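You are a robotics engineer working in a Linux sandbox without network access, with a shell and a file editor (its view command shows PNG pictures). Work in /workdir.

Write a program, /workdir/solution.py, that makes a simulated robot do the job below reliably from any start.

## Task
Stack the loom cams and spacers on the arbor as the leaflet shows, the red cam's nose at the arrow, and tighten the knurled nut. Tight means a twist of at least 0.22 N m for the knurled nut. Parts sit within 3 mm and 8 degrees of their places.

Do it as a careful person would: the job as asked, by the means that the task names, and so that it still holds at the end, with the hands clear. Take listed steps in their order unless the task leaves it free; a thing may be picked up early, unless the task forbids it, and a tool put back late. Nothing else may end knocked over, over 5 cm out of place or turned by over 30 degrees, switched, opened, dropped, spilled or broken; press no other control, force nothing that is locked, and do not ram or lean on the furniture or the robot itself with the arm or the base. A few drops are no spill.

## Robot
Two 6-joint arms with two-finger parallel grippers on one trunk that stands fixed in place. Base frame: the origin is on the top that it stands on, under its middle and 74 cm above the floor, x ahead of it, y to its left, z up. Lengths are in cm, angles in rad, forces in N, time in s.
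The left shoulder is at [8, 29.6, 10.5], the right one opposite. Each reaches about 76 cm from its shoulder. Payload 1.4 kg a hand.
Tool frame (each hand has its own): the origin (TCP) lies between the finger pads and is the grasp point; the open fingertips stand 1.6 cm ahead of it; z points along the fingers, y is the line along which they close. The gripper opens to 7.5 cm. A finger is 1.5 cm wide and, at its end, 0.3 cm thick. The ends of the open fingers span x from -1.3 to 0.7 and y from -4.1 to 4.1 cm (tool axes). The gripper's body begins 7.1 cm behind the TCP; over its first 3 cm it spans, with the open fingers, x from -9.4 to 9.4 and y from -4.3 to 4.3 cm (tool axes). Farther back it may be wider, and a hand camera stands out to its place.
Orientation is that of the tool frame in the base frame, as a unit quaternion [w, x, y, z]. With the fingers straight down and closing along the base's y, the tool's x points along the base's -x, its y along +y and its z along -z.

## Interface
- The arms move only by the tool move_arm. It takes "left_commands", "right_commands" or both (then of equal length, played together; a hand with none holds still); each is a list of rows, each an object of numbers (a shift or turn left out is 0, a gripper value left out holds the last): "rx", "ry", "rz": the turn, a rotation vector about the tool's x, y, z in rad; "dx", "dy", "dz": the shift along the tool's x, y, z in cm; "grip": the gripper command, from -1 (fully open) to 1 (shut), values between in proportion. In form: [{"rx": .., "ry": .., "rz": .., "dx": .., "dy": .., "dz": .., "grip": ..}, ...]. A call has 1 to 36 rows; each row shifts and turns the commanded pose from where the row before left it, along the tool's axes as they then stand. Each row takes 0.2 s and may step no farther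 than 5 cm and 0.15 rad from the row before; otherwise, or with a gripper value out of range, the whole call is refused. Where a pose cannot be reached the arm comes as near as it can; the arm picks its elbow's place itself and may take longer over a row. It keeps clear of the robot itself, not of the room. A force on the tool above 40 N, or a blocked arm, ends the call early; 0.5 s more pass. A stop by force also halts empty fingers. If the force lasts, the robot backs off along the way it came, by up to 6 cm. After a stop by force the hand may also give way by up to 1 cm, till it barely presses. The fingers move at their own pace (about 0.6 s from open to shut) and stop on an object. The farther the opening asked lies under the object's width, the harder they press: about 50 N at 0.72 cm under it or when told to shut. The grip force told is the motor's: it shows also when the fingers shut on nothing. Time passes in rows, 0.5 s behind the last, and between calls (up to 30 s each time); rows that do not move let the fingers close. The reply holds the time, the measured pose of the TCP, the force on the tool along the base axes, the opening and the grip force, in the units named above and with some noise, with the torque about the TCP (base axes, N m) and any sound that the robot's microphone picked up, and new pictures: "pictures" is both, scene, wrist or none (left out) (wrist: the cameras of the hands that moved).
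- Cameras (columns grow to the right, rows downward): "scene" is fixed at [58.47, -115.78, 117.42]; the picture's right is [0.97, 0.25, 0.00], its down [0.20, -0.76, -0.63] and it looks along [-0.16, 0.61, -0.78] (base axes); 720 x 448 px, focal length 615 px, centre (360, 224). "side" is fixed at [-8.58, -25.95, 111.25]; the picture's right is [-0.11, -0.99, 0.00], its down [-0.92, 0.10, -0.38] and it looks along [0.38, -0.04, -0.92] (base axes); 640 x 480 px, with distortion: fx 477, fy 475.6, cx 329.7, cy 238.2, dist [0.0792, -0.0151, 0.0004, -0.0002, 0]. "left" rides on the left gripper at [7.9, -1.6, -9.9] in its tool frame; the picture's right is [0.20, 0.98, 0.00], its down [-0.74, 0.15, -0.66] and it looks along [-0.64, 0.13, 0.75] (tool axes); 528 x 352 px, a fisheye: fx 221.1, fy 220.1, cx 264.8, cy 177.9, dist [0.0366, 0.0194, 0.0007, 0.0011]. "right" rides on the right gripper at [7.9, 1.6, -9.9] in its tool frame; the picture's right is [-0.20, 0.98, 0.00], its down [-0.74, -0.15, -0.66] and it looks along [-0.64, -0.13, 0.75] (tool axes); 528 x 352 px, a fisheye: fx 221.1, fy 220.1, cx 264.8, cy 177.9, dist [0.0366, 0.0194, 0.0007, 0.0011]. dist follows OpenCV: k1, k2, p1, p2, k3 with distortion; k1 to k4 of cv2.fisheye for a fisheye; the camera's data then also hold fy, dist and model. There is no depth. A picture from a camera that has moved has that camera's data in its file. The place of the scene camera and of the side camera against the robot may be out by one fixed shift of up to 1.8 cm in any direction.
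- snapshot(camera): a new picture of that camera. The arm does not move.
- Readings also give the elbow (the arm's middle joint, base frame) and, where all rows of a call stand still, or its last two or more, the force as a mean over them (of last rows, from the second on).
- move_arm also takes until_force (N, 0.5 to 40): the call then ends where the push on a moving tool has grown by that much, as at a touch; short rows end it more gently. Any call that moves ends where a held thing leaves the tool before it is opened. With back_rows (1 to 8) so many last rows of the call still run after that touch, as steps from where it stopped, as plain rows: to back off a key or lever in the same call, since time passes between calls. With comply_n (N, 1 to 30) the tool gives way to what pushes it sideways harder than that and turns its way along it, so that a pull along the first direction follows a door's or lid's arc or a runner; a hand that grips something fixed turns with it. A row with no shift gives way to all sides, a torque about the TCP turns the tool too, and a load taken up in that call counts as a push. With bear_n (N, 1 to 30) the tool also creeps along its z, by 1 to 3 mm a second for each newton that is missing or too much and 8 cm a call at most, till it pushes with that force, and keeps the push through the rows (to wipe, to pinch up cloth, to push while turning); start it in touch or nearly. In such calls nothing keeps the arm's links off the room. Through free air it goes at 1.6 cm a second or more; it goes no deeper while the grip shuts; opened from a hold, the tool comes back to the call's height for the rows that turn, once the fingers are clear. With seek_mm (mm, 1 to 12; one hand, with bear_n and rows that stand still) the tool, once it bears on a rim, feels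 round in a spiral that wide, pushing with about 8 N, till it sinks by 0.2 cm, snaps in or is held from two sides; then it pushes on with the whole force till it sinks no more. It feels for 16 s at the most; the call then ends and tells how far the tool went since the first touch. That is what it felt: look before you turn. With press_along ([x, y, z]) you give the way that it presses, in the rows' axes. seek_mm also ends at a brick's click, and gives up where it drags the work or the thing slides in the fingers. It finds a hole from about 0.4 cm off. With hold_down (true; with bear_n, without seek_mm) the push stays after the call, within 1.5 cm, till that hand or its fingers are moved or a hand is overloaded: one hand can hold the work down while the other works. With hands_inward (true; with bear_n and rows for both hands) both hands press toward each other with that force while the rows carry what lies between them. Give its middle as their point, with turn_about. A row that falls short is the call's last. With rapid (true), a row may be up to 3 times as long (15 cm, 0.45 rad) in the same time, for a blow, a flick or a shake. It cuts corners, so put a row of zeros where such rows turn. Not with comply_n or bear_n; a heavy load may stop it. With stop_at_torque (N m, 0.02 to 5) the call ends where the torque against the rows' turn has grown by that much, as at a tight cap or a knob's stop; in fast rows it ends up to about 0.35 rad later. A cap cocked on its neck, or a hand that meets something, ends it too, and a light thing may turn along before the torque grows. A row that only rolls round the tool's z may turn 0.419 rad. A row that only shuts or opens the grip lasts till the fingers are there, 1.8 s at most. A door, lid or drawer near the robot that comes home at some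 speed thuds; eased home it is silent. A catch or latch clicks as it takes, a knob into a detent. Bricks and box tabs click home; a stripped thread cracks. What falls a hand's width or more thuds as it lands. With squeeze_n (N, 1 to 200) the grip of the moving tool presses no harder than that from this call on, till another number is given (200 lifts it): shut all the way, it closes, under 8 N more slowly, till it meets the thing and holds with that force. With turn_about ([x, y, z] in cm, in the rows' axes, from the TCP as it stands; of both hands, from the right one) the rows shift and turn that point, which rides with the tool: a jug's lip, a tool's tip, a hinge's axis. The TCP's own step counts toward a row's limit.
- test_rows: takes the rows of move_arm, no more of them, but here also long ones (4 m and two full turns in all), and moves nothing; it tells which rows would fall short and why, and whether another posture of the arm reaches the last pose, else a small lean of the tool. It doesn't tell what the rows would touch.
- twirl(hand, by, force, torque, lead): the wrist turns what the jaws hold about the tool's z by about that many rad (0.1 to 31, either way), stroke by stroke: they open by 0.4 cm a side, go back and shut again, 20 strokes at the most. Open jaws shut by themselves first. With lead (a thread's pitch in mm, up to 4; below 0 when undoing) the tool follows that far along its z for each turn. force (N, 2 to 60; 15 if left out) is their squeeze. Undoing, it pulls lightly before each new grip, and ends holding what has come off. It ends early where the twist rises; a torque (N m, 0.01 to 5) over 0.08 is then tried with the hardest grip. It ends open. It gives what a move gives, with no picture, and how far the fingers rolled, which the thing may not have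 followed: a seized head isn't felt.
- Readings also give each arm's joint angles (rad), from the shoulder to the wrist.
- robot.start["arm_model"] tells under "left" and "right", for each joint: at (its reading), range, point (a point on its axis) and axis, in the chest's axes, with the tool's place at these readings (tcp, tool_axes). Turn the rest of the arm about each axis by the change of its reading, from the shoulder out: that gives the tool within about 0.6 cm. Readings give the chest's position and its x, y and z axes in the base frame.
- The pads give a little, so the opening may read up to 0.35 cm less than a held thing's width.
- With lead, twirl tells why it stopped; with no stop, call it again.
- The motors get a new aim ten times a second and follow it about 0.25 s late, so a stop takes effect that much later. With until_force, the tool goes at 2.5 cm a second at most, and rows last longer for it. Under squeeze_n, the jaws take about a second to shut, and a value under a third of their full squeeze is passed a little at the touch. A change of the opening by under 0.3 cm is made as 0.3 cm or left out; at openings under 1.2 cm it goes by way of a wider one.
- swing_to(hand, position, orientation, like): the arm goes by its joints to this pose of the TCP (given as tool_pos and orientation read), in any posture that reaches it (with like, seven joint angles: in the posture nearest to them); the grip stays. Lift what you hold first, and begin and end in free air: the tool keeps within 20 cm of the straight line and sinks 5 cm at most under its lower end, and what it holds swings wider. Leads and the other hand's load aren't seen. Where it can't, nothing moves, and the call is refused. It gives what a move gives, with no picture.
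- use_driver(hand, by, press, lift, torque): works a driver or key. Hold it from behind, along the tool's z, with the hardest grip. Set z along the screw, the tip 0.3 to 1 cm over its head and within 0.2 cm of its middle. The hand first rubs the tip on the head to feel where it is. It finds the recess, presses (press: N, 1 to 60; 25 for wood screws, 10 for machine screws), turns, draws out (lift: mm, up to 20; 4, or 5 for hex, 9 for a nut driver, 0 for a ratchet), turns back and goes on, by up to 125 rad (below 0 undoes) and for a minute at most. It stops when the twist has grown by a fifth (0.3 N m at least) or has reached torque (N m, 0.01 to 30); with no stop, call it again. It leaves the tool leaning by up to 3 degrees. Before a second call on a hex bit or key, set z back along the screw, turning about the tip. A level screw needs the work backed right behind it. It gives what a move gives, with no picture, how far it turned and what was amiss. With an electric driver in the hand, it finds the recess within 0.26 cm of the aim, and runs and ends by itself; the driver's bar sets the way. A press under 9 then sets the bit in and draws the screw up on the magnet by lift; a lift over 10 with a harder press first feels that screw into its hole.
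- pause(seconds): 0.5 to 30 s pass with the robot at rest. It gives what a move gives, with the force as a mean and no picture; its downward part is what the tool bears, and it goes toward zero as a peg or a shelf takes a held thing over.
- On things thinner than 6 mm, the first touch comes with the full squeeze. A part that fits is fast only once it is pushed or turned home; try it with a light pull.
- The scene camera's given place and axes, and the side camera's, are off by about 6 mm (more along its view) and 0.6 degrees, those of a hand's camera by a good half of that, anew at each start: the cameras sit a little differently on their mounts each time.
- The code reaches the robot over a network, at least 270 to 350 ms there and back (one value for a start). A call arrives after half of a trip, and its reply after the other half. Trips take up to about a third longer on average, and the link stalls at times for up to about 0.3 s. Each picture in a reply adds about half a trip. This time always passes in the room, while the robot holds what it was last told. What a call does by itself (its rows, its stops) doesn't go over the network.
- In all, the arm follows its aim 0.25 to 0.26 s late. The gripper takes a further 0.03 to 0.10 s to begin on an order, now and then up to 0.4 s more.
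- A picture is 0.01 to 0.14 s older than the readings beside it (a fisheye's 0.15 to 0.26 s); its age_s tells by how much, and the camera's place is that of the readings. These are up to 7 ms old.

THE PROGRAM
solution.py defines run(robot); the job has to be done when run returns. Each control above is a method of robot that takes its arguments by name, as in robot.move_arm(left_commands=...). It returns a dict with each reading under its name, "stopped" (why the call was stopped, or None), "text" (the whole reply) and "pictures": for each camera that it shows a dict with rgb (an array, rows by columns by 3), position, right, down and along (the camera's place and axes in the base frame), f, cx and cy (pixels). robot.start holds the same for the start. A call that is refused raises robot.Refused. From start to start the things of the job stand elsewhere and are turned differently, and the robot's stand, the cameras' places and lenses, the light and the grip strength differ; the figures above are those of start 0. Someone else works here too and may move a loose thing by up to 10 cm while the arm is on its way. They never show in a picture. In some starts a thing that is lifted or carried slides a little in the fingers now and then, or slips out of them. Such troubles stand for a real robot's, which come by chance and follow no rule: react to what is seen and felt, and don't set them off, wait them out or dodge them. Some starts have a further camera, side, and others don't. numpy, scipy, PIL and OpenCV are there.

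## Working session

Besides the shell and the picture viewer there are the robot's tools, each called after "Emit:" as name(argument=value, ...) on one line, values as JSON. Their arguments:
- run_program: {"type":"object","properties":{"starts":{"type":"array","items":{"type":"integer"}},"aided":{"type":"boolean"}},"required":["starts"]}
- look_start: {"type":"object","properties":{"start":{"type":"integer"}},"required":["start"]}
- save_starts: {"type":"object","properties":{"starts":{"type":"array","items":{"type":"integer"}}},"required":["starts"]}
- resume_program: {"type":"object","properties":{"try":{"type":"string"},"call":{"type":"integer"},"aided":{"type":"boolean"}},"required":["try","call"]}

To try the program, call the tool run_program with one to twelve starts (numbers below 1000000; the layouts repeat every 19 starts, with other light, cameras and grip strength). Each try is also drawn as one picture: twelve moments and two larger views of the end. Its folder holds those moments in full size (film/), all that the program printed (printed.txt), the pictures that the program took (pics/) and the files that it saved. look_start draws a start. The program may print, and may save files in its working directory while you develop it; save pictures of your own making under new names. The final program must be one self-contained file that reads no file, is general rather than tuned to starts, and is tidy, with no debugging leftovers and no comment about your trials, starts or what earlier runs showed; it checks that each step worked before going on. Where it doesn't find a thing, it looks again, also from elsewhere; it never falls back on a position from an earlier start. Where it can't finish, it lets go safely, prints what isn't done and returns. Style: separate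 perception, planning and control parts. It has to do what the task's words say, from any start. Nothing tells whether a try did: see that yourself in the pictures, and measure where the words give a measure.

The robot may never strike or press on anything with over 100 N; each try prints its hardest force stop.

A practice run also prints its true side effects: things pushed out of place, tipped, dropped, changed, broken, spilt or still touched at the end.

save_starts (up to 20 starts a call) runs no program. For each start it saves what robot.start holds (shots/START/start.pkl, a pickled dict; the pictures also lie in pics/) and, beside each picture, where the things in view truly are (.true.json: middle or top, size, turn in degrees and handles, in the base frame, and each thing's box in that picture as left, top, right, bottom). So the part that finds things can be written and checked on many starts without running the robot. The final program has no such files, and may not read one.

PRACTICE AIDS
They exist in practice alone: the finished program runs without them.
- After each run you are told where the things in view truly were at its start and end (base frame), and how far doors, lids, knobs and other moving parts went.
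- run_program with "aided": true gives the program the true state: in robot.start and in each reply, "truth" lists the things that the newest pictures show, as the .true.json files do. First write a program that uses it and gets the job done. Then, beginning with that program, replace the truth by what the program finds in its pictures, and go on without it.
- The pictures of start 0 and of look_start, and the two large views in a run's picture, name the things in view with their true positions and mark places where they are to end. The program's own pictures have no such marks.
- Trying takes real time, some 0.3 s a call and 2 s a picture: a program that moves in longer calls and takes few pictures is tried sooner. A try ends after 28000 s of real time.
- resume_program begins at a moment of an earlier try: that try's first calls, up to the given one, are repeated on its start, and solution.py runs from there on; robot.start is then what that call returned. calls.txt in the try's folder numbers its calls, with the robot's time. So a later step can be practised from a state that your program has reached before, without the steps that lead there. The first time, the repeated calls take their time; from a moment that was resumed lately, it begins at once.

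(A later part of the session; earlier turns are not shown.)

```bash
cd /workdir && cat dev/src/a_head.py dev/src/b_see.py
```

```text
"""Stack the loom cams and spacers on the arbor as the leaflet shows and tighten the knurled nut.

The file has three parts.  PERCEPTION finds the base plate, the leaflet and the loose parts by fitting their
outlines to the pictures.  PLANNING holds the arm kinematics, the obstacles and the choice of grasps and paths.
CONTROL drives the soft arms by feedback and works through the leaflet's steps, checking each of them.

Lengths are in cm and angles in rad.  A pose is a 4 x 4 matrix.  A part's frame lies in its underside, on its
bore's axis, with x towards a cam's nose.  The plate's frame lies on the table, under the arbor, with x along
the arrow.
"""
import copy
import itertools
from dataclasses import astuple, dataclass, field, replace

import cv2
import numpy as np
from scipy.ndimage import gaussian_filter1d, maximum_filter
from scipy.sparse.csgraph import dijkstra
from scipy.spatial import ConvexHull
from scipy.spatial.transform import Rotation

DEG = np.pi / 180
HANDS = ("left", "right")


@dataclass(frozen=True)
class Kind:
    """A sort of part: radius of its round body, height, radius (or half width) of its bore."""
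    name: str
    radius: float
    height: float
    bore: float
    is_cam: bool = False


RED, YELLOW, GREEN, BLUE = (Kind(f"{colour} cam", 2.3, 1.2, 0.82, True) for colour in ("red", "yellow", "green", "blue"))
SPACER = Kind("spacer", 1.7, 1.2, 1.08)
COLLAR = Kind("thrust collar", 2.1, 1.0, 1.07)
NUT = Kind("knurled nut", 1.75, 1.8, 0.5)
UPTURNED_NUT = replace(NUT, bore=0.58)  # it shows the boss and the countersink of its underside
KINDS = (RED, YELLOW, GREEN, BLUE, SPACER, COLLAR, NUT)
NOSE_CENTRE, NOSE_RADIUS = 3.53, 1.15
BOSS_RADIUS = 1.42

# The leaflet's steps from the bottom up, with each cam's nose counted anticlockwise from the arrow.
STEPS = ((RED, 0), (SPACER, 0), (YELLOW, 90 * DEG), (SPACER, 0), (GREEN, 180 * DEG), (SPACER, 0),
         (BLUE, 270 * DEG), (COLLAR, 0), (NUT, 0))

PLATE_HALF, PLATE_TOP = (8.415, 5.43), 1.4
HUB_TOP, SHANK_HALF, SHANK_TOP, STUD_TOP = 3.0, 0.7, 12.2, 14.0
LEAFLET_HALF, LEAFLET_HEIGHT, LEAFLET_LEAN = (21, 9.65), 26.5, 30 * DEG
FINGERTIP, FULL_OPENING = 1.6, 7.5


class Trouble(Exception):
    """A step did not work out; the message says what was seen or felt."""


class NotFound(Trouble):
    """A search of the whole bench did not turn up the part."""


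# ======================================================================================================================
# Geometry
# ======================================================================================================================

def turn(axis, angle):
    """Rotation matrices about a coordinate axis (0, 1 or 2), for one angle or an array of them."""
    angle = np.asarray(angle, float)
    i, j = (axis + 1) % 3, (axis + 2) % 3
    matrix = np.zeros(angle.shape + (3, 3))
    matrix[..., axis, axis] = 1
    matrix[..., i, i] = matrix[..., j, j] = np.cos(angle)
    matrix[..., j, i] = np.sin(angle)
    matrix[..., i, j] = -np.sin(angle)
    return matrix


def make_pose(rotation, position):
    rotation = np.asarray(rotation, float)
    pose = np.zeros(rotation.shape[:-2] + (4, 4))
    pose[..., :3, :3], pose[..., :3, 3], pose[..., 3, 3] = rotation, position, 1
    return pose


def flat_pose(x, y, yaw=0.0, z=0.0):
    return make_pose(turn(2, yaw), (x, y, z))


def inverse(pose):
    return np.linalg.inv(pose)


def read_pose(readings, hand):
    w, x, y, z = readings[f"{hand}_orientation"]
    return make_pose(Rotation.from_quat([x, y, z, w]).as_matrix(), readings[f"{hand}_tool_pos"])


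def transform(pose, points):
    return np.asarray(points, float) @ np.swapaxes(pose[..., :3, :3], -1, -2) + (
        pose[..., None, :3, 3] if pose.ndim > 2 else pose[:3, 3])


def shifted(pose, offset):
    moved = pose.copy()
    moved[..., :3, 3] += offset
    return moved


def raised(pose, height):
    return shifted(pose, (0, 0, height))


def displaced(pose, twist):
    """The pose shifted by twist[:3] and turned about its own origin by twist[3:], both along the outer axes."""
    twist = np.asarray(twist, float)
    rotation = Rotation.from_rotvec(twist[..., 3:].reshape(-1, 3)).as_matrix().reshape(twist.shape[:-1] + (3, 3))
    return make_pose(rotation @ pose[..., :3, :3], pose[..., :3, 3] + twist[..., :3])


def twist_between(start, end):
    """The twist for which displaced(start, twist) is end."""
    rotation = Rotation.from_matrix(end[..., :3, :3] @ np.swapaxes(start[..., :3, :3], -1, -2))
    return np.concatenate([end[..., :3, 3] - start[..., :3, 3], rotation.as_rotvec()], -1)


def yaw_of(pose):
    return np.arctan2(pose[..., 1, 0], pose[..., 0, 0])


def tilt_of(pose):
    return np.arccos(np.clip(pose[..., 2, 2], -1, 1))


def wrap(angle):
    return (angle + np.pi) % (2 * np.pi) - np.pi


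def length(vectors):
    return np.linalg.norm(vectors, axis=-1)


def gap(a, b):
    """Distance between two poses as seen from above."""
    return length(a[..., :2, 3] - b[..., :2, 3])


def bearing(angle):
    angle = np.asarray(angle, float)
    return np.stack([np.cos(angle), np.sin(angle), 0 * angle], -1)


def arc(radius, z=0.0, centre=(0, 0), start=0.0, end=2 * np.pi, pieces=32):
    return radius * bearing(np.linspace(start, end, pieces + 1)) + (*centre, z)


def rectangle(left, right, front, back, z=0.0):
    return np.array([(right, front, z), (right, back, z), (left, back, z), (left, front, z), (right, front, z)])


def prism(foot, height):
    return np.vstack([foot, foot + (0, 0, height)])


def rod(start, end, radius):
    """Corner points round a rod with rounded ends."""
    start, axis = np.asarray(start, float), np.subtract(end, start)
    ring = arc(1.04 * radius, pieces=10)
    corners = np.vstack([prism(ring, length(axis)), prism(0.5 * ring - (0, 0, radius), length(axis) + 2 * radius)])
    return start + Rotation.align_vectors([axis], [(0, 0, 1)])[0].apply(corners)


class Solid:
    """The convex hull of some points, as an obstacle or as a thing that hides others."""

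    def __init__(self, corners):
        planes = np.unique(ConvexHull(corners).equations.round(6), axis=0)
        self.normals, self.offsets = planes[:, :3].T, planes[:, 3]
        self.low, self.high = np.min(corners, 0), np.max(corners, 0)

    def distance(self, points):
        """Never more than the true distance; negative inside."""
        return (points @ self.normals + self.offsets).max(-1)

    def hides(self, eye, points, margin):
        """Whether the solid, grown by the margin, lies between the eye and each point."""
        rays, middle = points - eye, (self.low + self.high) / 2 - eye
        slack = middle @ middle - (length(self.high - self.low) / 2 + margin) ** 2
        hidden = (rays @ middle) ** 2 > slack * np.einsum("...i,...i", rays, rays)
        height, rate = eye @ self.normals + self.offsets - margin, rays[hidden] @ self.normals + 1e-9
        shares = -height / rate
        hidden[hidden] = shares.max(-1, where=rate < 0, initial=0) < shares.min(-1, where=rate > 0, initial=1)
        return hidden


# ======================================================================================================================
# PERCEPTION
# ======================================================================================================================

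class View:
    """One picture, scaled so that the table is white, with its camera and the solids that hide parts of it."""
    GAMMA = 1.6

    def __init__(self, picture, pose, occluders, focus):
        self.lens, self.pose, self.on_hand = picture, pose, picture.get("model") == "fisheye"
        self.occluders = [solid for solid in occluders if solid.distance(self.eye) > 0.5]
        self.image = picture["rgb"].astype(np.float32)
        around = np.stack(np.meshgrid(*[np.arange(-24, 25, 3.0)] * 2, [0.0]), -1).reshape(-1, 3) + (*focus[:2], 0)
        table = around[self.sees(around)]
        white = np.median(self.colours(table) if len(table) > 20 else self.image.reshape(-1, 3), 0)
        self.image = (self.image / np.maximum(white, 1).astype(np.float32)) ** self.GAMMA

    @property
    def eye(self):
        return self.pose[:3, 3]

    @staticmethod
    def told_pose(picture):
        axes = np.array([picture["right"], picture["down"], picture["along"]]).T
        return make_pose(Rotation.from_matrix(axes).as_matrix(), picture["position"])

    def project(self, points):
        x, y, z = np.moveaxis((points - self.eye) @ self.pose[:3, :3], -1, 0)
        k = self.lens.get("dist")
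        if self.on_hand:
            out = np.hypot(x, y) + 1e-9
            angle = np.arctan2(out, z)
            scale = angle * np.polyval([*k[::-1], 1], angle ** 2) / out
            x, y = x * scale, y * scale
        else:
            x, y = x / np.maximum(z, 1e-3), y / np.maximum(z, 1e-3)
            if k is not None:
                r2 = np.minimum(x * x + y * y, 2)
                scale = np.polyval([k[4], k[1], k[0], 1], r2)
                x, y = (x * scale + 2 * k[2] * x * y + k[3] * (r2 + 2 * x * x),
                        y * scale + 2 * k[3] * x * y + k[2] * (r2 + 2 * y * y))
        return np.stack([self.lens["f"] * x + self.lens["cx"], self.lens.get("fy", self.lens["f"]) * y + self.lens["cy"]], -1)

    def frames(self, points):
        """Whether points lie inside the picture."""
        pixels, size = self.project(points), np.array(self.image.shape[1::-1])
        inside = ((pixels > 3) & (pixels < size - 4)).all(-1)
        if self.on_hand:
            inside &= length(pixels - size / 2) < size[0] / 2 - 10
        return inside

    def sees(self, points, margin=0.2):
        seen = self.frames(points)
        for solid in self.occluders:
            seen[seen] = ~solid.hides(self.eye, points[seen], margin)
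        return seen

    def behind(self, solids):
        """The same view with more things that hide others."""
        view = copy.copy(self)
        view.occluders = self.occluders + [solid for solid in solids if solid.distance(self.eye) > 0.5]
        return view

    def sample(self, pixels, image=None):
        image = self.image if image is None else image
        grid = np.clip(pixels, -9, 9999).astype(np.float32).reshape(len(pixels), -1, 2)
        values = cv2.remap(image, grid, None, cv2.INTER_LINEAR, borderMode=cv2.BORDER_REPLICATE)
        return values.reshape(pixels.shape[:-1] + image.shape[2:])

    def colours(self, points):
        return self.sample(self.project(points))

    def pixels_per_cm(self, point):
        return self.lens["f"] / length(point - self.eye)


@dataclass
class Outline:
    """Points on a thing's edges.  Going along an edge, the side that has more of the contrast lies to the left."""
    points: np.ndarray
    tangents: np.ndarray
    contrasts: np.ndarray  # weights of red, green and blue; zeros where any change of colour counts
    walls: np.ndarray  # depth of the wall under a point: where it faces the camera, its foot is the edge

    @classmethod
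    def along(cls, corners, contrast=(0, 0, 0), wall=0.0, spacing=0.35):
        points, tangents = [], []
        for start, step in zip(np.asarray(corners, float), np.diff(corners, axis=0)):
            count = max(1, int(length(step) / spacing))
            points += [start + step * (i + 1) / (count + 1) for i in range(count)]
            tangents += [step / length(step)] * count
        return cls(np.array(points), np.array(tangents), np.tile(contrast, (len(points), 1)), np.full(len(points), wall))

    def __add__(self, other):
        return Outline(*map(np.concatenate, zip(astuple(self), astuple(other))))

    def colourless(self):
        return replace(self, contrasts=0 * self.contrasts)

    def seen_from(self, eye):
        facing = (np.cross(self.tangents, (0, 0, 1)) * (eye - self.points)).sum(1) > 0
        return self.points - np.outer(facing * self.walls, (0, 0, 1))


@dataclass
class Fit:
    """A fitted pose, the share of the outline that is in sight, and the share of that which lies on edges."""
    pose: np.ndarray
    in_sight: float
    support: float
    covariance: np.ndarray


def find_edges(view, points, tangents, contrasts, reach):
    """For each outline point, the best edge across it within so many pixels: its pixel, normal and strength."""
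    pixels = view.project(points)
    along = view.project(points + 0.01 * tangents) - pixels
    along /= length(along)[:, None] + 1e-12
    across = along[:, ::-1] * (-1, 1)
    steps = np.arange(-reach - 3, reach + 3.1, 0.5)
    line = pixels[:, None] + steps[:, None] * across[:, None]
    profile = np.mean([view.sample(line + side * along[:, None]) for side in (-1, 0, 1)], 0)
    slope = -2 * gaussian_filter1d(profile, 1.6, axis=1, order=1)
    strength = np.where(contrasts.any(1)[:, None], (slope * contrasts[:, None]).sum(2), length(slope) / 1.7)
    before, here, after = strength[:, :-2], strength[:, 1:-1], strength[:, 2:]
    steps = steps[1:-1]
    peaks = np.where((here >= before) & (here >= after) & (abs(steps) <= reach + 0.5), here, 0)
    best = np.arange(len(points)), (peaks * np.exp(-0.5 * (steps / reach) ** 2)).argmax(1)
    bend = np.minimum(before[best] - 2 * here[best] + after[best], -1e-6)
    offset = steps[best[1]] + 0.25 * np.clip((before[best] - after[best]) / bend, -2, 2)
    return pixels + offset[:, None] * across, across, peaks[best]


def doubts(*spreads):
    """The covariance of independent errors."""
    return np.diag(np.square(spreads))


def fit_outline(view, outline, guess, doubt, reach=8.0, start=None):
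    """Moves an outline onto the picture's edges.  doubt is the guess's covariance, as a twist in its own axes."""
    nudges, prior = np.vstack([np.zeros(6), 1e-4 * np.eye(6)]), np.linalg.inv(doubt)
    twist = np.zeros(6) if start is None else twist_between(np.eye(4), inverse(guess) @ start)
    for width in [*np.geomspace(max(reach, 2.5), 2, 3 + int(reach / 4)), 2]:
        pose = guess @ displaced(np.eye(4), twist)
        local = outline.seen_from(transform(inverse(pose), view.eye))
        points = transform(pose, local)
        seen = view.sees(points)
        edges, across, strength = find_edges(view, points, outline.tangents @ pose[:3, :3].T, outline.contrasts, width)
        used = seen & (strength > 0.02)
        if used.sum() < 6:
            return Fit(guess, seen.mean(), 0.0, doubt)
        for _ in range(3):
            pixels = view.project(transform(guess @ displaced(np.eye(4), twist + nudges), local[used]))
            misses = ((pixels - edges[used]) * across[used]).sum(-1)
            slopes = (misses[1:] - misses[0]) / 1e-4
            weights = np.minimum(strength[used] / 0.06, 1) / ((width / 3) ** 2 + 2 * misses[0] ** 2)
            information = (slopes * weights) @ slopes.T + prior
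            twist -= np.linalg.solve(information, (slopes * weights) @ misses[0] + prior @ twist)
    support = (abs(misses[0]) < 1.0).sum() / seen.sum()
    return Fit(guess @ displaced(np.eye(4), twist), seen.mean(), support, np.linalg.inv(information))
< truncated lines 356-358 >
...TEAL = (-0.33, -0.33, -0.33), (0.6, 0.1, 0.3), (-1.6, 1.3, 0.3)
TINTS = {RED: (1, -0.5, -0.5), YELLOW: (0.5, 0.5, -1), GREEN: (-0.5, 1, -0.5), BLUE: (-0.5, -0.5, 1),
         SPACER: (0.2, 0, -2), COLLAR: DARK, NUT: (0, 0, 0)}


def rim(kind, z=0.0, inset=0.0):
    """A part's outer edge, anticlockwise."""
    if not kind.is_cam:
        return arc(kind.radius - inset, z)
    flank = np.arccos((kind.radius - NOSE_RADIUS) / NOSE_CENTRE)
    back = arc(kind.radius - inset, z, start=flank, end=2 * np.pi - flank, pieces=28)
    return np.vstack([back, arc(NOSE_RADIUS - inset, z, (NOSE_CENTRE, 0), -flank, flank, 10), back[:1]])


def part_outline(kind):
    top, bore, tint = kind.height, kind.bore, TINTS.get(kind)
    if kind.is_cam:
        return (Outline.along(rim(kind, top, 0.05), tint)
                + Outline.along(rectangle(-bore, bore, -bore, bore, top)[::-1], tint))
    if kind.name == NUT.name:
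        face = kind.radius if kind is NUT else BOSS_RADIUS
        return Outline.along(arc(face - 0.03, top)) + Outline.along(arc(bore, top, pieces=20), DARK)
    return Outline.along(rim(kind, top, 0.02), tint, top) + Outline.along(arc(bore, top, pieces=20))


def plate_outline():
    """The plate's edge, label, arrow, flange and bolts."""
    (x, y), z = PLATE_HALF, PLATE_TOP
    arrow = [(4.87, -0.5), (6.18, -0.5), (6.18, -1.41), (7.92, 0), (6.18, 1.41), (6.18, 0.5), (4.87, 0.5), (4.87, -0.5)]
    outline = (Outline.along(rectangle(-x, x, -y, y, z - 0.16), TEAL, spacing=0.5)
               + Outline.along(rectangle(-3.515, 3.515, -5.3, -3.59, z)[:4], PALE)
               + Outline.along([(*corner, z) for corner in arrow], PALE)
               + Outline.along(arc(2.565, 1.92), PALE))
    for bolt in itertools.product((-7, 7), (-4, 4)):
        outline += Outline.along(arc(0.5, 1.73, bolt, pieces=10), PALE)
    return outline


def arbor_outline():
    """The shank's edges and the top of the stud."""
    outline = Outline.along(arc(0.4, STUD_TOP, pieces=14))
    for corner in itertools.product((-SHANK_HALF, SHANK_HALF), repeat=2):
        outline += Outline.along([(*corner, HUB_TOP + 0.4), (*corner, SHANK_TOP - 0.5)], spacing=0.7)
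    return outline


def finger_outline():
    """The edges of the open fingers as a hand's camera sees them, in the tool's frame."""
    edge = np.array([(-4.16, 3.75, -4.0), (-0.52, 3.75, 1.23), (0.7, 3.9, 1.6), (0.8, 4.15, -0.2), (0.95, 4.33, -1.94),
                     (1.27, 5.38, -5.3)])
    return Outline.along(edge[::-1], DARK) + Outline.along(edge * (1, -1, 1), DARK)


OUTLINES = {kind: part_outline(kind) for kind in (*KINDS, UPTURNED_NUT)}
PLATE_OUTLINE, ARBOR_OUTLINE, FINGER_OUTLINE = plate_outline(), arbor_outline(), finger_outline()


def fit_part(view, kind, guess, doubt, reach, start=None):
    """Fits a part's outline.  The metal parts mirror what is round them, so in the end any edge counts for them."""
    fit = fit_outline(view, OUTLINES[kind], guess, doubt, reach, start)
    return fit if kind.is_cam else fit_outline(view, OUTLINES[kind].colourless(), guess, doubt, 3, fit.pose)


class TopView:
    """A square of a level plane, cut from a picture and seen from straight above."""

    def __init__(self, view, centre, half_size, z, cell):
        self.cell, steps = cell, np.arange(-half_size, half_size, cell)
        self.points = np.stack(np.meshgrid(centre[0] + steps, centre[1] + steps, [z]), -1)[:, :, 0]
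        image = np.where(view.frames(self.points)[..., None], view.colours(self.points), np.float32(1))
        self.hue, saturation, value = cv2.split(cv2.cvtColor(image, cv2.COLOR_RGB2HSV))
        self.saturation, self.brightness = saturation * value / (value + 0.06), image.mean(2)

    def tinted(self, hue, tolerance, saturation):
        """How far each cell has this hue, from 0 to 1."""
        off = abs((self.hue - hue + 180) % 360 - 180)
        return np.clip((tolerance - off) / 6, 0, 1) * np.clip(1.6 * self.saturation / saturation - 0.6, 0, 1)

    def mean_over(self, values, figure, without=None):
        """The mean of the values over a convex figure set down at each cell, leaving out a figure within it."""
        half = int(abs(figure[:, :2]).max() / self.cell) + 2
        kernel = np.zeros((2 * half + 1,) * 2, np.uint8)
        for corners, ink in ((figure, 255), (without, 0)):
            if corners is not None:
                cv2.fillConvexPoly(kernel, np.int32(np.round(16 * (corners[:, :2] / self.cell + half))), ink, shift=4)
        return cv2.filter2D(values, -1, np.float32(kernel) / kernel.sum())

    def ring(self, values, inner, outer):
        return self.mean_over(values, arc(outer), arc(inner) if inner else None)

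    def peaks(self, scores, least, apart):
        """The cells of the local maxima, highest first."""
        tops = np.argwhere((scores >= maximum_filter(scores, int(2 * apart / self.cell) + 1)) & (scores > least))
        return sorted(map(tuple, tops), key=lambda cell: -scores[cell])


def find_plate(view):
    """The best fit of the base plate's outline at the places that are coloured and shaped like it, or None."""
    top = TopView(view, (20, 0), 60, PLATE_TOP, 0.5)
    teal = top.tinted(158, 28, 0.3)
    face = rectangle(-PLATE_HALF[0], PLATE_HALF[0], -PLATE_HALF[1], PLATE_HALF[1])
    yaws = np.arange(0, np.pi, 6 * DEG)
    scores = np.array([top.mean_over(teal, face @ spin.T) - top.mean_over(teal, 1.4 * face @ spin.T, face @ spin.T)
                       for spin in turn(2, yaws)])
    doubt = doubts(1.5, 1.5, 1.0, 0.06, 0.06, 0.15) if view.on_hand else doubts(1.5, 1.5, 1e-3, 1e-4, 1e-4, 0.15)
    fits = []
    for cell in top.peaks(scores.max(0), 0.15, 4)[:3]:
        point, yaw = top.points[cell], yaws[scores[:, cell[0], cell[1]].argmax()]
        fits += [fit_outline(view, PLATE_OUTLINE, flat_pose(*point[:2], yaw + half_turn), doubt,
                             1.2 * view.pixels_per_cm(point)) for half_turn in (0, np.pi)]
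    return max(fits, key=lambda fit: fit.support * fit.in_sight ** 0.5, default=None)


# How dark the leaflet's print is, in squares of 2 cm.
LEAFLET_PRINT = np.array([list(row) for row in """
    011111111100000000000 101112000110001200000 001001000110001200011 056420032010320003200 276760344224542034420
    002430123134444202310 200034000230003400032 001100041000110003100 104300243101430015310 344310234114430023410
    322144100221210122210 101011000100630265561 006500032006763387772 014400033016675387782 244311343111232232231
    """.split()], float)


def find_leaflet(view, guess, search):
    """The leaflet's pose within so many cm and rad of the guess, and how well its print matches there."""
    across, up = (grid.ravel() for grid in np.meshgrid(np.arange(-20, 21, 2.0), np.arange(29.4, 0, -2.0)))
    sheet = np.stack([across, up * np.sin(LEAFLET_LEAN) - LEAFLET_HALF[1], up * np.cos(LEAFLET_LEAN)], -1)
    darkness = -cv2.GaussianBlur(view.image.mean(2) ** (1 / view.GAMMA), (0, 0), 0.6 * view.pixels_per_cm(guess[:3, 3]))
    steps = np.array([2, 2, 4 * DEG])
    for _ in range(3):
        x, y, yaw = np.meshgrid(*[np.arange(-most, most + step / 2, step) for most, step in zip(search, steps)])
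        poses = guess @ make_pose(turn(2, yaw.ravel()), np.c_[x.ravel(), y.ravel(), 0 * x.ravel()])
        points = transform(poses, sheet)
        seen = view.sees(points)
        pair = [np.where(seen, values - (values * seen).sum(1, keepdims=True) / (seen.sum(1, keepdims=True) + 1e-9), 0)
                for values in (view.sample(view.project(points), darkness), LEAFLET_PRINT.ravel())]
        scores = (pair[0] * pair[1]).sum(1) / (length(pair[0]) * length(pair[1]) + 1e-9) * seen.mean(1) ** 0.4
        guess, search, steps = poses[scores.argmax()], steps, steps / 2
    return guess, scores.max()


@dataclass(eq=False)
class Part:
    """A loose part as a camera saw it, with a measure from 0 to 1 of how sure that is."""
    kind: Kind
    pose: np.ndarray
    certainty: float = 1.0
    seen_closely: bool = False

    @property
    def trust(self):
        return self.certainty * (2 if self.seen_closely else 1)

    @property
    def askew(self):
        """Whether it leans on something or stands on its edge."""
        return tilt_of(self.pose) > 10 * DEG

    @property
    def stands(self):
        return tilt_of(self.pose) > 65 * DEG

    def discs(self):
        """The middles of its round body and of a cam's nose."""
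        half = self.kind.height / 2
        return transform(self.pose, [(0, 0, half), (NOSE_CENTRE * self.kind.is_cam, 0, half)])[:, :2]

    def overlaps(self, other):
        return length(self.discs()[:, None] - other.discs()).min() < 2.0


def best_fit(view, kind, guesses, doubt):
    """The best of a part's fits from several guesses."""
    return max((fit_part(view, kind, guess, doubt, 0.6 * view.pixels_per_cm(guess[:3, 3])) for guess in guesses),
               key=lambda fit: fit.support)


def doubt_of(kind, shift, height, tilt, yaw):
    """The covariance of a part's pose; a ring's yaw is left alone."""
    return doubts(shift, shift, height, tilt, tilt, yaw if kind.is_cam else 1e-3)


def fit_askew(view, kind, fit, guesses):
    """The given fit of a part or, if it is poor, a clearly better one about these guesses with any tilt."""
    if fit.support >= 0.75:
        return fit
    other = best_fit(view, kind, guesses, doubt_of(kind, 0.6, 0.4, 0.15, 0.3))
    return other if other.support > max(fit.support + 0.15, 0.75) else fit


def leaning_all_round(pose):
    return displaced(pose, np.c_[np.tile((0, 0, 0.7), (6, 1)), 25 * DEG * bearing(np.arange(0, 360, 60) * DEG)])


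def is_upturned(view, fit):
    """Whether the nut lies upside down, given its fit as an upright one."""
    return best_fit(view, UPTURNED_NUT, [fit.pose], doubt_of(NUT, 0.3, 0.3, 0.02, 0)).support > max(fit.support, 0.7)


CLOSE_RANGE = 30  # within it a hand's camera tells a part from what merely looks like one
SURE = 0.3  # the certainty from which a part is taken to be real
HUES = {RED: (-2, 22), YELLOW: (54, 24), GREEN: (137, 17), BLUE: (230, 22), SPACER: (38, 26)}


def likeness(top, kind):
    """How much the cells of a top view look like the middle of such a part."""
    if kind is NUT:
        face, bore = top.ring(top.brightness, 0.9, 1.4), top.ring(top.brightness, 0, 0.3)
        darkest = -maximum_filter(-cv2.blur(top.brightness, (3, 3)), footprint=ring_cells(0.9, 1.3, top.cell))
        return (darkest - bore) / face * np.clip(2 - top.ring(top.saturation, 0.7, 1.5) / 0.16, 0, 1)
    if kind is COLLAR:
        face, table = top.ring(top.brightness, 1.1, 2.1), top.ring(top.brightness, 2.7, 3.4)
        return (1 - face / table) * np.clip(2 - top.ring(top.saturation, 1.1, 2.1) / 0.2, 0, 1)
    tinted = top.tinted(*HUES[kind], 0.5)
    return (top.ring(tinted, 1.15, kind.radius) - top.ring(tinted, kind.radius + 0.6, kind.radius + 1.2)
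            - 0.3 * top.ring(tinted, 0, 0.6))


def ring_cells(inner, outer, cell):
    steps = np.arange(-int(outer / cell), int(outer / cell) + 1) * cell
    return (np.hypot(*np.meshgrid(steps, steps)) >= inner) & (np.hypot(*np.meshgrid(steps, steps)) <= outer)


def nose_direction(top, kind, cell):
    yaws = np.arange(0, 2 * np.pi, 10 * DEG)
    nose = cv2.blur(top.tinted(*HUES[kind], 0.5), (int(1.6 / top.cell) | 1,) * 2)
    columns, rows = np.int32(np.round(NOSE_CENTRE / top.cell * bearing(yaws)[:, :2] + cell[::-1])).clip(0, len(nose) - 1).T
    return yaws[nose[rows, columns].argmax()]


def find_standing(view, top, kind, resting_height):
    """Spacers or nuts that stand on their edges: lone oblong patches of brass or of knurl."""
    if kind is NUT:
        grey = view.image.mean(2) ** (1 / view.GAMMA) + 0.1
        ripple = cv2.blur(abs(cv2.blur(grey, (2, 2)) / cv2.blur(grey, (6, 6)) - 1), (3, 3))
        marks = np.minimum(view.sample(view.project(top.points), ripple) / 0.06, 1) * np.clip(2 - top.saturation / 0.2, 0, 1)
    else:
        marks = top.tinted(*HUES[kind], 0.5)
    scores = top.ring(marks, 0, 1.2) - 2 * top.ring(marks, kind.radius + 0.8, kind.radius + 1.6)
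    spins = turn(2, np.arange(0, 180, 10) * DEG)
    filled = np.array([top.mean_over(marks, rectangle(-0.6, 0.6, -2.2, 2.2) @ spin.T) for spin in spins])
    on_edge = make_pose(turn(1, 90 * DEG) @ turn(2, 90 * DEG), (-kind.height / 2, 0, kind.radius))
    for cell, place in places_of(view, top, top.peaks(scores, 0.5, 2.5), kind.radius, resting_height):
        ray = view.eye - place[:3, 3]
        if length(ray) < CLOSE_RANGE:
            pose = place @ make_pose(spins[filled[:, cell[0], cell[1]].argmax()], (0, 0, 0)) @ on_edge
            yield Part(kind, pose, SURE + (scores[cell] - 0.66) / 2, ray[2] > 0.88 * length(ray))


def places_of(view, top, cells, height, resting_height):
    """Those cells that may show a part's point at this height, each with the place on the bench under that point."""
    for cell in cells:
        ray, z = top.points[cell] - view.eye, resting_height(top.points[cell])
        middle = view.eye + ray * (z + height - view.eye[2]) / ray[2]
        if not np.isnan(z) and -ray[2] > 0.3 * length(ray) and view.sees(middle[None])[0]:
            yield cell, flat_pose(*middle[:2], 0, z)


def find_parts(view, centre, half_size, resting_height, fallen=None):
    """The loose parts in a square of the table.

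    resting_height gives NaN for places where no part can lie.  Parts of the fallen kind may lie any way up.
    """
    top, found = TopView(view, centre, half_size, 1.2, 0.2), []
    for kind in KINDS:
        scores = likeness(top, kind)
        doubt = doubt_of(kind, 0.6, 0.45, 0.02, 0.3) if view.on_hand else doubt_of(kind, 0.6, 1e-3, 1e-4, 0.3)
        for cell, place in itertools.islice(places_of(view, top, top.peaks(scores, 0.15, 1.5), kind.height, resting_height), 6):
            guess = place @ flat_pose(0, 0, nose_direction(top, kind, cell) if kind.is_cam else 0)
            close = view.on_hand and length(place[:3, 3] - view.eye) < CLOSE_RANGE
            seen_as = kind
            if close:
                fit = best_fit(view, kind, [guess], doubt)
                if kind is fallen is NUT and is_upturned(view, fit):
                    seen_as, fit = UPTURNED_NUT, best_fit(view, UPTURNED_NUT, [guess], doubt)
                if kind is fallen:
                    fit = fit_askew(view, seen_as, fit, leaning_all_round(guess))
            else:
                fit = fit_outline(view, OUTLINES[kind], guess, doubt, 0.6 * view.pixels_per_cm(place[:3, 3]))
            found.append(Part(seen_as, fit.pose, min(scores[cell], 1) * fit.support * fit.in_sight ** 0.5, close))
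    found.sort(key=lambda part: -part.certainty * (1.5 if part.kind.is_cam else 1))
    if fallen in (SPACER, NUT) and view.on_hand:
        found += find_standing(view, top, fallen, resting_height)
    kept = []
    for part in found:
        if part.certainty > 0.2 and not any(part.overlaps(other) for other in kept):
            kept.append(part)
    return kept
```

```bash
cd /workdir && cat dev/src/c_kin.py
```

```text
# ======================================================================================================================
# PLANNING
# ======================================================================================================================

class Kinematics:
    """Closed-form model of one arm.

    Its six angles are: the arm's bearing, the upper arm's lean, the bend of the elbow, the bend of the wrist, the
    wrist's side lean and the tool's roll.  They differ from the joint readings only by sign and offset.
    """
    JOINTS = [0, 1, 3, 4, 5, 6]

    def __init__(self, start, hand):
        model, chest = start["arm_model"][hand], np.array(start["chest position"])
        points, axes = np.array(model["point"])[self.JOINTS] + chest, np.array(model["axis"])[self.JOINTS]
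        tool = make_pose(Rotation.from_matrix(np.array(model["tool_axes"]).T).as_matrix(), model["tcp"] + chest)
        wrist = points[5] + axes[5] * ((points[4] - points[5]) @ axes[5])
        self.side = 1 if hand == "left" else -1
        self.base = np.r_[points[0, :2], points[1, 2]]
        self.shoulder_offset = length(points[1] - self.base)
        self.links = length(np.diff([points[1], points[2], points[3], wrist], axis=0))
        self.wrist_in_tool = transform(inverse(tool), wrist)
        reference = self.angles(tool)
        self.signs = np.sign((self.jacobian(reference)[3:].T * axes).sum(1))
        self.offsets = reference - self.signs * np.array(model["at"])[self.JOINTS]
        self.limits = np.sort(self.offsets + self.signs * np.array(model["range"])[self.JOINTS].T, axis=0)
        self.limits[int(self.side < 0), 0] = -1.9 * self.side  # farther inward the arm would meet the trunk

    def from_readings(self, readings):
        return self.offsets + self.signs * np.array(readings)[self.JOINTS]

    def skeleton(self, angles):
        """Shoulder, elbow, wrist bend and wrist centre, and the tool's pose."""
        angles = np.asarray(angles, float)
        out, leans = bearing(angles[..., :1]), np.cumsum(angles[..., 1:4], -1)[..., None]
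        links = self.links[:, None] * (np.sin(leans) * out + np.cos(leans) * (0, 0, 1))
        points = self.base + np.cumsum(np.concatenate([self.shoulder_offset * out, links], -2), -2)
        rotation = turn(2, angles[..., 0]) @ turn(1, leans[..., 2, 0]) @ turn(0, angles[..., 4]) @ turn(2, angles[..., 5])
        return points, make_pose(rotation, points[..., 3, :] - rotation @ self.wrist_in_tool)

    def tool(self, angles):
        return self.skeleton(angles)[1]

    def angles(self, tool):
        """The elbow-up angles for tool poses; NaN where the arm is too short."""
        wrist = tool[..., :3, :3] @ self.wrist_in_tool + tool[..., :3, 3] - self.base
        azimuth = np.arctan2(wrist[..., 1], wrist[..., 0])
        local = turn(2, -azimuth) @ tool[..., :3, :3]
        lean = np.arctan2(local[..., 0, 2], local[..., 2, 2]) % (2 * np.pi)
        upper, fore, hand = self.links
        out = length(wrist[..., :2]) - self.shoulder_offset - hand * np.sin(lean)
        up = wrist[..., 2] - hand * np.cos(lean)
        with np.errstate(invalid="ignore"):
            elbow = np.arccos((out ** 2 + up ** 2 - upper ** 2 - fore ** 2) / (2 * upper * fore))
        shoulder = np.arctan2(out, up) - np.arctan2(fore * np.sin(elbow), upper + fore * np.cos(elbow))
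        return np.stack([azimuth, shoulder, elbow, lean - shoulder - elbow, -np.arcsin(local[..., 1, 2]),
                         np.arctan2(local[..., 1, 0], local[..., 1, 1])], -1)

    def jacobian(self, angles):
        """The tool's twist (rows) for a change of each angle (columns)."""
        angles = np.asarray(angles, float)[..., None, :]
        return np.swapaxes(twist_between(self.tool(angles), self.tool(angles + 1e-4 * np.eye(6))), -1, -2) / 1e-4

    def leeway(self, angles):
        """How far the nearest joint is from its end; negative out of reach."""
        room = np.minimum(angles - self.limits[0], self.limits[1] - angles)
        room[..., 2] = np.minimum(room[..., 2], (angles[..., 2] - 0.12) / 2)
        return np.nan_to_num(room, nan=-1.0).min(-1)


class ArmModel:
    """One arm as it really stands, for given readings of its angles: its calibration and the room that it takes."""
    FINGER = np.array([(0.35, 1.3, 0.3), (-0.3, 1.2, 0.3), (0.3, 0.3, 0.45), (-0.9, 0.2, 0.45), (0.2, -1.4, 0.7),
                       (-0.8, -1.4, 0.7), (-1.8, -1.5, 0.7), (0.1, -3.6, 1.1), (-1.5, -3.6, 1.1), (-3.0, -3.7, 1.1),
                       (-0.3, -6.2, 1.6), (-3, -6.4, 1.6), (-5.6, -7.2, 1.6), (-8, -7.2, 1.6)])
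    PALM = np.array([(x, y, -8.6, 1.6) for x in (-7.9, -4.6, -1.3) for y in (-3, 0, 3)]
                    + [(-4.5, 0, -12, 3.2), (-4.5, 0, -16, 3.6)])
    CAMERA = np.array([(8.5, -1.7, -10.6, 1.8), (5.5, -1.3, -11.7, 0.9), (3, -0.9, -12.5, 0.9), (0.5, -0.5, -13.3, 0.9)])
    FOOT_BOX = prism(rectangle(-4.1, 4.1, -10.9, 10.9), 7)  # the robot keeps its hands out of this box round each foot
    MIDDLE = np.array([0, 0.3, 1.5, 1.3, 0, 0])

    def __init__(self, start, hand):
        self.hand, self.nominal = hand, Kinematics(start, hand)
        self.mount = inverse(read_pose(start, hand)) @ View.told_pose(start["pictures"][hand])
        self.errors = np.zeros((4, 6))  # each joint's lasting offset, passing offset and gain, and the tool's twist
        own, other = (self.nominal.base * (1, side, 0) for side in (1, -1))
        self.foot = Solid(prism(arc(4.2, pieces=16), 7) + own)
        self.barred = [Solid(self.FOOT_BOX + own), Solid(self.FOOT_BOX + other), Solid(prism(arc(8.4, pieces=16), 13) + other)]
        self.setbacks = []  # angles at which the work went wrong, to be shunned

    def true_angles(self, angles, errors):
        return angles + errors[..., 0, :] + errors[..., 1, :] + errors[..., 2, :] * (angles - self.MIDDLE)

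    def tool(self, angles, errors=None):
        errors = self.errors if errors is None else errors
        return self.nominal.tool(self.true_angles(angles, errors)) @ displaced(np.eye(4), errors[..., 3, :])

    def angles(self, tool):
        lasting, passing, gain, twist = self.errors
        true = self.nominal.angles(tool @ inverse(displaced(np.eye(4), twist)))
        return self.MIDDLE + (true - lasting - passing - self.MIDDLE) / (1 + gain)

    def hand_spheres(self, opening):
        x, z, radius = self.FINGER.T
        fingers = [np.c_[x, side * (opening / 2 + 0.9 * radius), z, radius] for side in (1, -1)]
        return np.vstack(fingers + [self.body_spheres()])

    def body_spheres(self):
        return np.vstack([self.PALM, self.CAMERA * (1, self.nominal.side, 1, 1)])

    def joints(self, angles):
        """Shoulder, elbow, wrist bend, wrist centre, and the motor that stands out from the wrist."""
        points = self.nominal.skeleton(self.true_angles(angles, self.errors))[0]
        outward = np.cross(points[..., 3, :] - points[..., 2, :], bearing(angles[..., 0] + np.pi / 2))
        return np.concatenate([points, points[..., 3:, :] + 0.62 * outward[..., None, :]], -2)

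    def solids(self, angles, opening):
        """The arm as an obstacle for the other one, and as the cameras see it."""
        shoulder, elbow, bend, wrist, motor = self.joints(angles)
        finger = np.array([(-0.6, 0, 1.3), (0.7, 0, 1.6), (0.7, 0.3, 1.6), (-0.6, 0.3, 1.3), (-5.6, 0, -6), (1.3, 0, -6),
                           (1.3, 2, -5.6), (-5.6, 2, -6)]) + (0, opening / 2, 0)
        hand = [finger, finger * (1, -1, 1), prism(rectangle(-9.6, 0.6, -5.5, 5.5, -10.2), 3.9),
                rod((-4.4, 0, -11), (-4.4, 0, -17), 3.4), rod((-1, 0, -13.6), (8.2, -1.7 * self.nominal.side, -10.6), 1.6)]
        links = [rod(shoulder, elbow, 4.3), rod(elbow, bend, 5.5), rod(bend, motor, 4.2)]
        return [self.foot] + [Solid(corners) for corners in links + [transform(self.tool(angles), part) for part in hand]]

    def clearance(self, angles, spheres, obstacles):
        """For rows of angles: how near (up to 5 cm) the arm and the spheres on its tool come to obstacles or to it."""
        joints = self.joints(angles)
        shoulder, elbow = joints[:, :1], joints[:, 1:2]
        on_tool = transform(self.tool(angles), spheres[:, :3])
        along = np.clip(((on_tool - shoulder) * (elbow - shoulder)).sum(-1) / self.nominal.links[0] ** 2, 0, 1)
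        own = np.min([length(on_tool - shoulder - along[..., None] * (elbow - shoulder)) - 4.5]
                     + [solid.distance(on_tool) for solid in self.barred], 0)
        nearest = np.minimum((own - spheres[:, 3]).min(1), 5)
        on_arm = [joints[:, i] + share * (joints[:, i + 1] - joints[:, i]) for i in (0, 1) for share in (0.4, 0.6, 0.8, 1)]
        centres = np.concatenate([on_tool, np.stack(on_arm + [joints[:, 4]], 1)], 1)
        radii = np.r_[spheres[:, 3], [4.5] * 8, 3.8]
        low, high = (centres - radii[:, None]).min(1) - 5, (centres + radii[:, None]).max(1) + 5
        for solid in obstacles:
            near = ((low < solid.high) & (high > solid.low)).all(1)
            nearest[near] = np.minimum(nearest[near], (solid.distance(centres[near]) - radii).min(1))
        return nearest

    def setback_costs(self, angles):
        return sum(4 * np.exp(-(length((angles - setback) * JOINT_SWEEP) / 12) ** 2) for setback in self.setbacks)


class Calibration:
    """A Kalman filter for the plate's place and the errors of both arms, fed by the hands' pictures of the plate."""
    ARM_SPREADS = np.array([np.array([1.0, 1.5, 1.5, 2.3, 1.8, 1.8]) * DEG, [0.2 * DEG] * 6, [0.012] * 6,
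                            [0.3, 0.3, 0.3, 0.01, 0.01, 0.01]])

    def __init__(self, world, models):
        self.world, self.models, self.last_angles = world, models, {}
        self.covariance = doubts(1.5, 1.5, 1.5 * DEG, *np.tile(self.ARM_SPREADS.ravel(), 2))

    @staticmethod
    def states(model):
        return 3 + 24 * HANDS.index(model.hand) + np.arange(24)

    def forget(self, model, angles):
        """The passing offsets fade as the arm moves."""
        way = length((angles - self.last_angles.get(model.hand, angles)) * JOINT_SWEEP)
        kept, passing = 0.8 * np.exp(-way / 15), self.states(model)[6:12]
        self.last_angles[model.hand] = angles
        model.errors[1] *= kept
        self.covariance[passing] *= kept
        self.covariance[:, passing] *= kept
        self.covariance[passing, passing] += (1 - kept ** 2) * self.ARM_SPREADS[1] ** 2

    def slopes(self, model, angles):
        """How the plate would seem to move, as a twist in its own axes, for a change of each state."""
        plate, nudged = self.world.plate, model.errors + 1e-4 * np.eye(24).reshape(24, 4, 6)
        seeming = inverse(plate) @ model.tool(angles) @ inverse(model.tool(angles, nudged)) @ plate
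        slopes = np.zeros((6, len(self.covariance)))
        slopes[[0, 1, 5], [0, 1, 2]] = 1
        slopes[:, self.states(model)] = twist_between(np.eye(4), seeming).T / 1e-4
        return slopes

    def update(self, model, angles, view):
        """Learns from a picture taken at these angles; tells whether it showed the plate."""
        world, slopes = self.world, self.slopes(model, angles)
        if length(view.eye - world.plate[:3, 3]) > 55:
            return False
        doubt = slopes @ self.covariance @ slopes.T
        spread = np.sqrt(doubt[0, 0] + doubt[1, 1])
        fit = fit_outline(view.behind(world.arbor(0.25)[2:]), PLATE_OUTLINE, world.plate, doubt,
                          (0.3 + 1.5 * min(spread, 0.7)) * view.pixels_per_cm(world.plate[:3, 3]))
        if fit.in_sight > 0.2 and fit.support < 0.75:
            fit = find_plate(view) or fit
        if fit.in_sight < 0.2 or fit.support < 0.5:
            return False
        view = view.behind(World(fit.pose, stack=world.stack).arbor(0.25)[2:])
        fit = fit_outline(view, PLATE_OUTLINE + ARBOR_OUTLINE, world.plate, doubt, 4, fit.pose)
        if fit.support < 0.7:
            return False
        gain = self.covariance @ slopes.T @ np.linalg.inv(doubt)
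        change = gain @ twist_between(np.eye(4), inverse(world.plate) @ fit.pose)
        self.covariance -= gain @ (doubt - fit.covariance) @ gain.T
        world.move(world.plate @ flat_pose(*change[:3]) @ inverse(world.plate))
        for each in self.models:
            each.errors += change[self.states(each)].reshape(4, 6)
        return True


def part_solid(kind, pose, inset=0.0):
    return Solid(transform(pose, prism(rim(kind, inset, inset)[::2], kind.height - 2 * inset)))


@dataclass
class World:
    """What is known of the bench."""
    plate: np.ndarray = None
    leaflet: np.ndarray = None
    parts: list = field(default_factory=list)
    stack: list = field(default_factory=list)
    fallen: set = field(default_factory=set)  # the kinds of which a part may no longer lie flat and upright

    TABLE = Solid(prism(rectangle(-150, 150, -150, 150, -50), 50))
    MAST = [Solid(prism(arc(5.3, centre=(0.5, 0), pieces=16), 4.6)), Solid(prism(arc(3.9, centre=(0.3, 0), pieces=12), 10)),
            Solid(rod((0.5, 0, 10), (-15.5, 0, 55), 2.6)), Solid(rod((-15.5, 0, 55), (-15.5, 0, 90), 2.6))]

    def move(self, correction):
        self.plate = correction @ self.plate
        self.leaflet = None if self.leaflet is None else correction @ self.leaflet
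        for part in self.parts:
            part.pose = correction @ part.pose

    def note(self, found, view):
        """Takes in the parts that a view showed, and forgets those that a hand's camera should have shown."""
        def in_plain_sight(part):
            ray = view.eye - part.pose[:3, 3]
            return (view.on_hand and length(ray) < min(CLOSE_RANGE, 1.7 * ray[2])
                    and view.sees(transform(part.pose, arc(1.5, part.kind.height, pieces=6))).all())

        self.parts = [part for part in self.parts if not in_plain_sight(part)]
        for new in found:
            rivals = [old for old in self.parts if old.overlaps(new) or old.kind.name == new.kind.name and gap(old.pose, new.pose) < 3.2]
            if all(new.trust > old.trust for old in rivals):
                self.parts = [old for old in self.parts if old not in rivals] + [new]

    def likeliest(self, kind, near=None):
        """The part of this kind to go for; with near, only one that was clearly seen there from close by."""
        parts = [part for part in self.parts if part.kind.name == kind.name]
        if near is not None:
            parts = [part for part in parts if part.seen_closely and part.certainty > SURE and gap(part.pose, near) < 5]
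        return max(parts, key=lambda part: min(part.certainty, 0.5) - gap(part.pose, self.plate) / 500, default=None)

    def leaflet_solid(self):
        """The leaflet, or all the room in which it may stand as long as it is not found."""
        width, depth = LEAFLET_HALF
        ridge = rectangle(-width, width, LEAFLET_HEIGHT * np.tan(LEAFLET_LEAN) - depth, depth, LEAFLET_HEIGHT)
        wedge = np.vstack([rectangle(-width, width, -depth, depth), ridge])
        places = [self.leaflet] if self.leaflet is not None else [self.plate @ flat_pose(x, 26) for x in (-16, 16)]
        return Solid(np.vstack([transform(place, wedge) for place in places]))

    def obstacles(self, without=None):
        """All that stands on the table, with the wall and the room over the benches to either side."""
        if self.plate is None:
            return list(self.MAST)
        x, y = PLATE_HALF
        boxes = (prism(rectangle(-x, x, -y, y), PLATE_TOP + 0.2), prism(rectangle(-150, 150, 44, 60), 40),
                 prism(rectangle(-150, -70, -34, 48), 27), prism(rectangle(70, 150, -34, 48), 27))
        loose = [part_solid(part.kind, part.pose) for part in self.parts if part is not without and part.certainty > SURE]
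        return self.MAST + [Solid(transform(self.plate, box)) for box in boxes] + [self.leaflet_solid()] + self.arbor() + loose

    def arbor(self, inset=0.0):
        """Flange, hub, shank, stud and what is stacked on them, each made smaller all round by the inset."""
        if self.plate is None:
            return []
        half = SHANK_HALF - inset
        pieces = (prism(arc(2.7, PLATE_TOP, pieces=12), 0.6), prism(arc(1.7, 2, pieces=12), HUB_TOP - 2),
                  prism(rectangle(-half, half, -half, half, HUB_TOP), SHANK_TOP - HUB_TOP - 2 * inset),
                  prism(arc(0.5 - inset, SHANK_TOP - 1, pieces=8), STUD_TOP - SHANK_TOP + 1 - 2 * inset))
        return ([Solid(transform(self.plate, corners)) for corners in pieces]
                + [part_solid(kind, self.place(step), inset / 2) for step, kind in enumerate(self.stack)])

    def place(self, step, z=None):
        """The pose of a step's part on the arbor: seated, or with its underside at the given height."""
        seat = HUB_TOP + sum(kind.height for kind, _ in STEPS[:step])
        return self.plate @ flat_pose(0, 0, STEPS[step][1], seat if z is None else z)

    def resting_height(self, point):
        """The height of what a part would lie on there; NaN off the bench, under the leaflet and at the arbor."""
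        x, y, _ = transform(inverse(self.plate), point)
        under_leaflet = self.leaflet is not None and (abs(transform(inverse(self.leaflet), point)[:2]) < LEAFLET_HALF).all()
        if abs(x) > 62 or not -33 < y < 45 or under_leaflet or np.hypot(x, y) < 3.5:
            return np.nan
        return PLATE_TOP if abs(x) < PLATE_HALF[0] and abs(y) < PLATE_HALF[1] else 0.0
```

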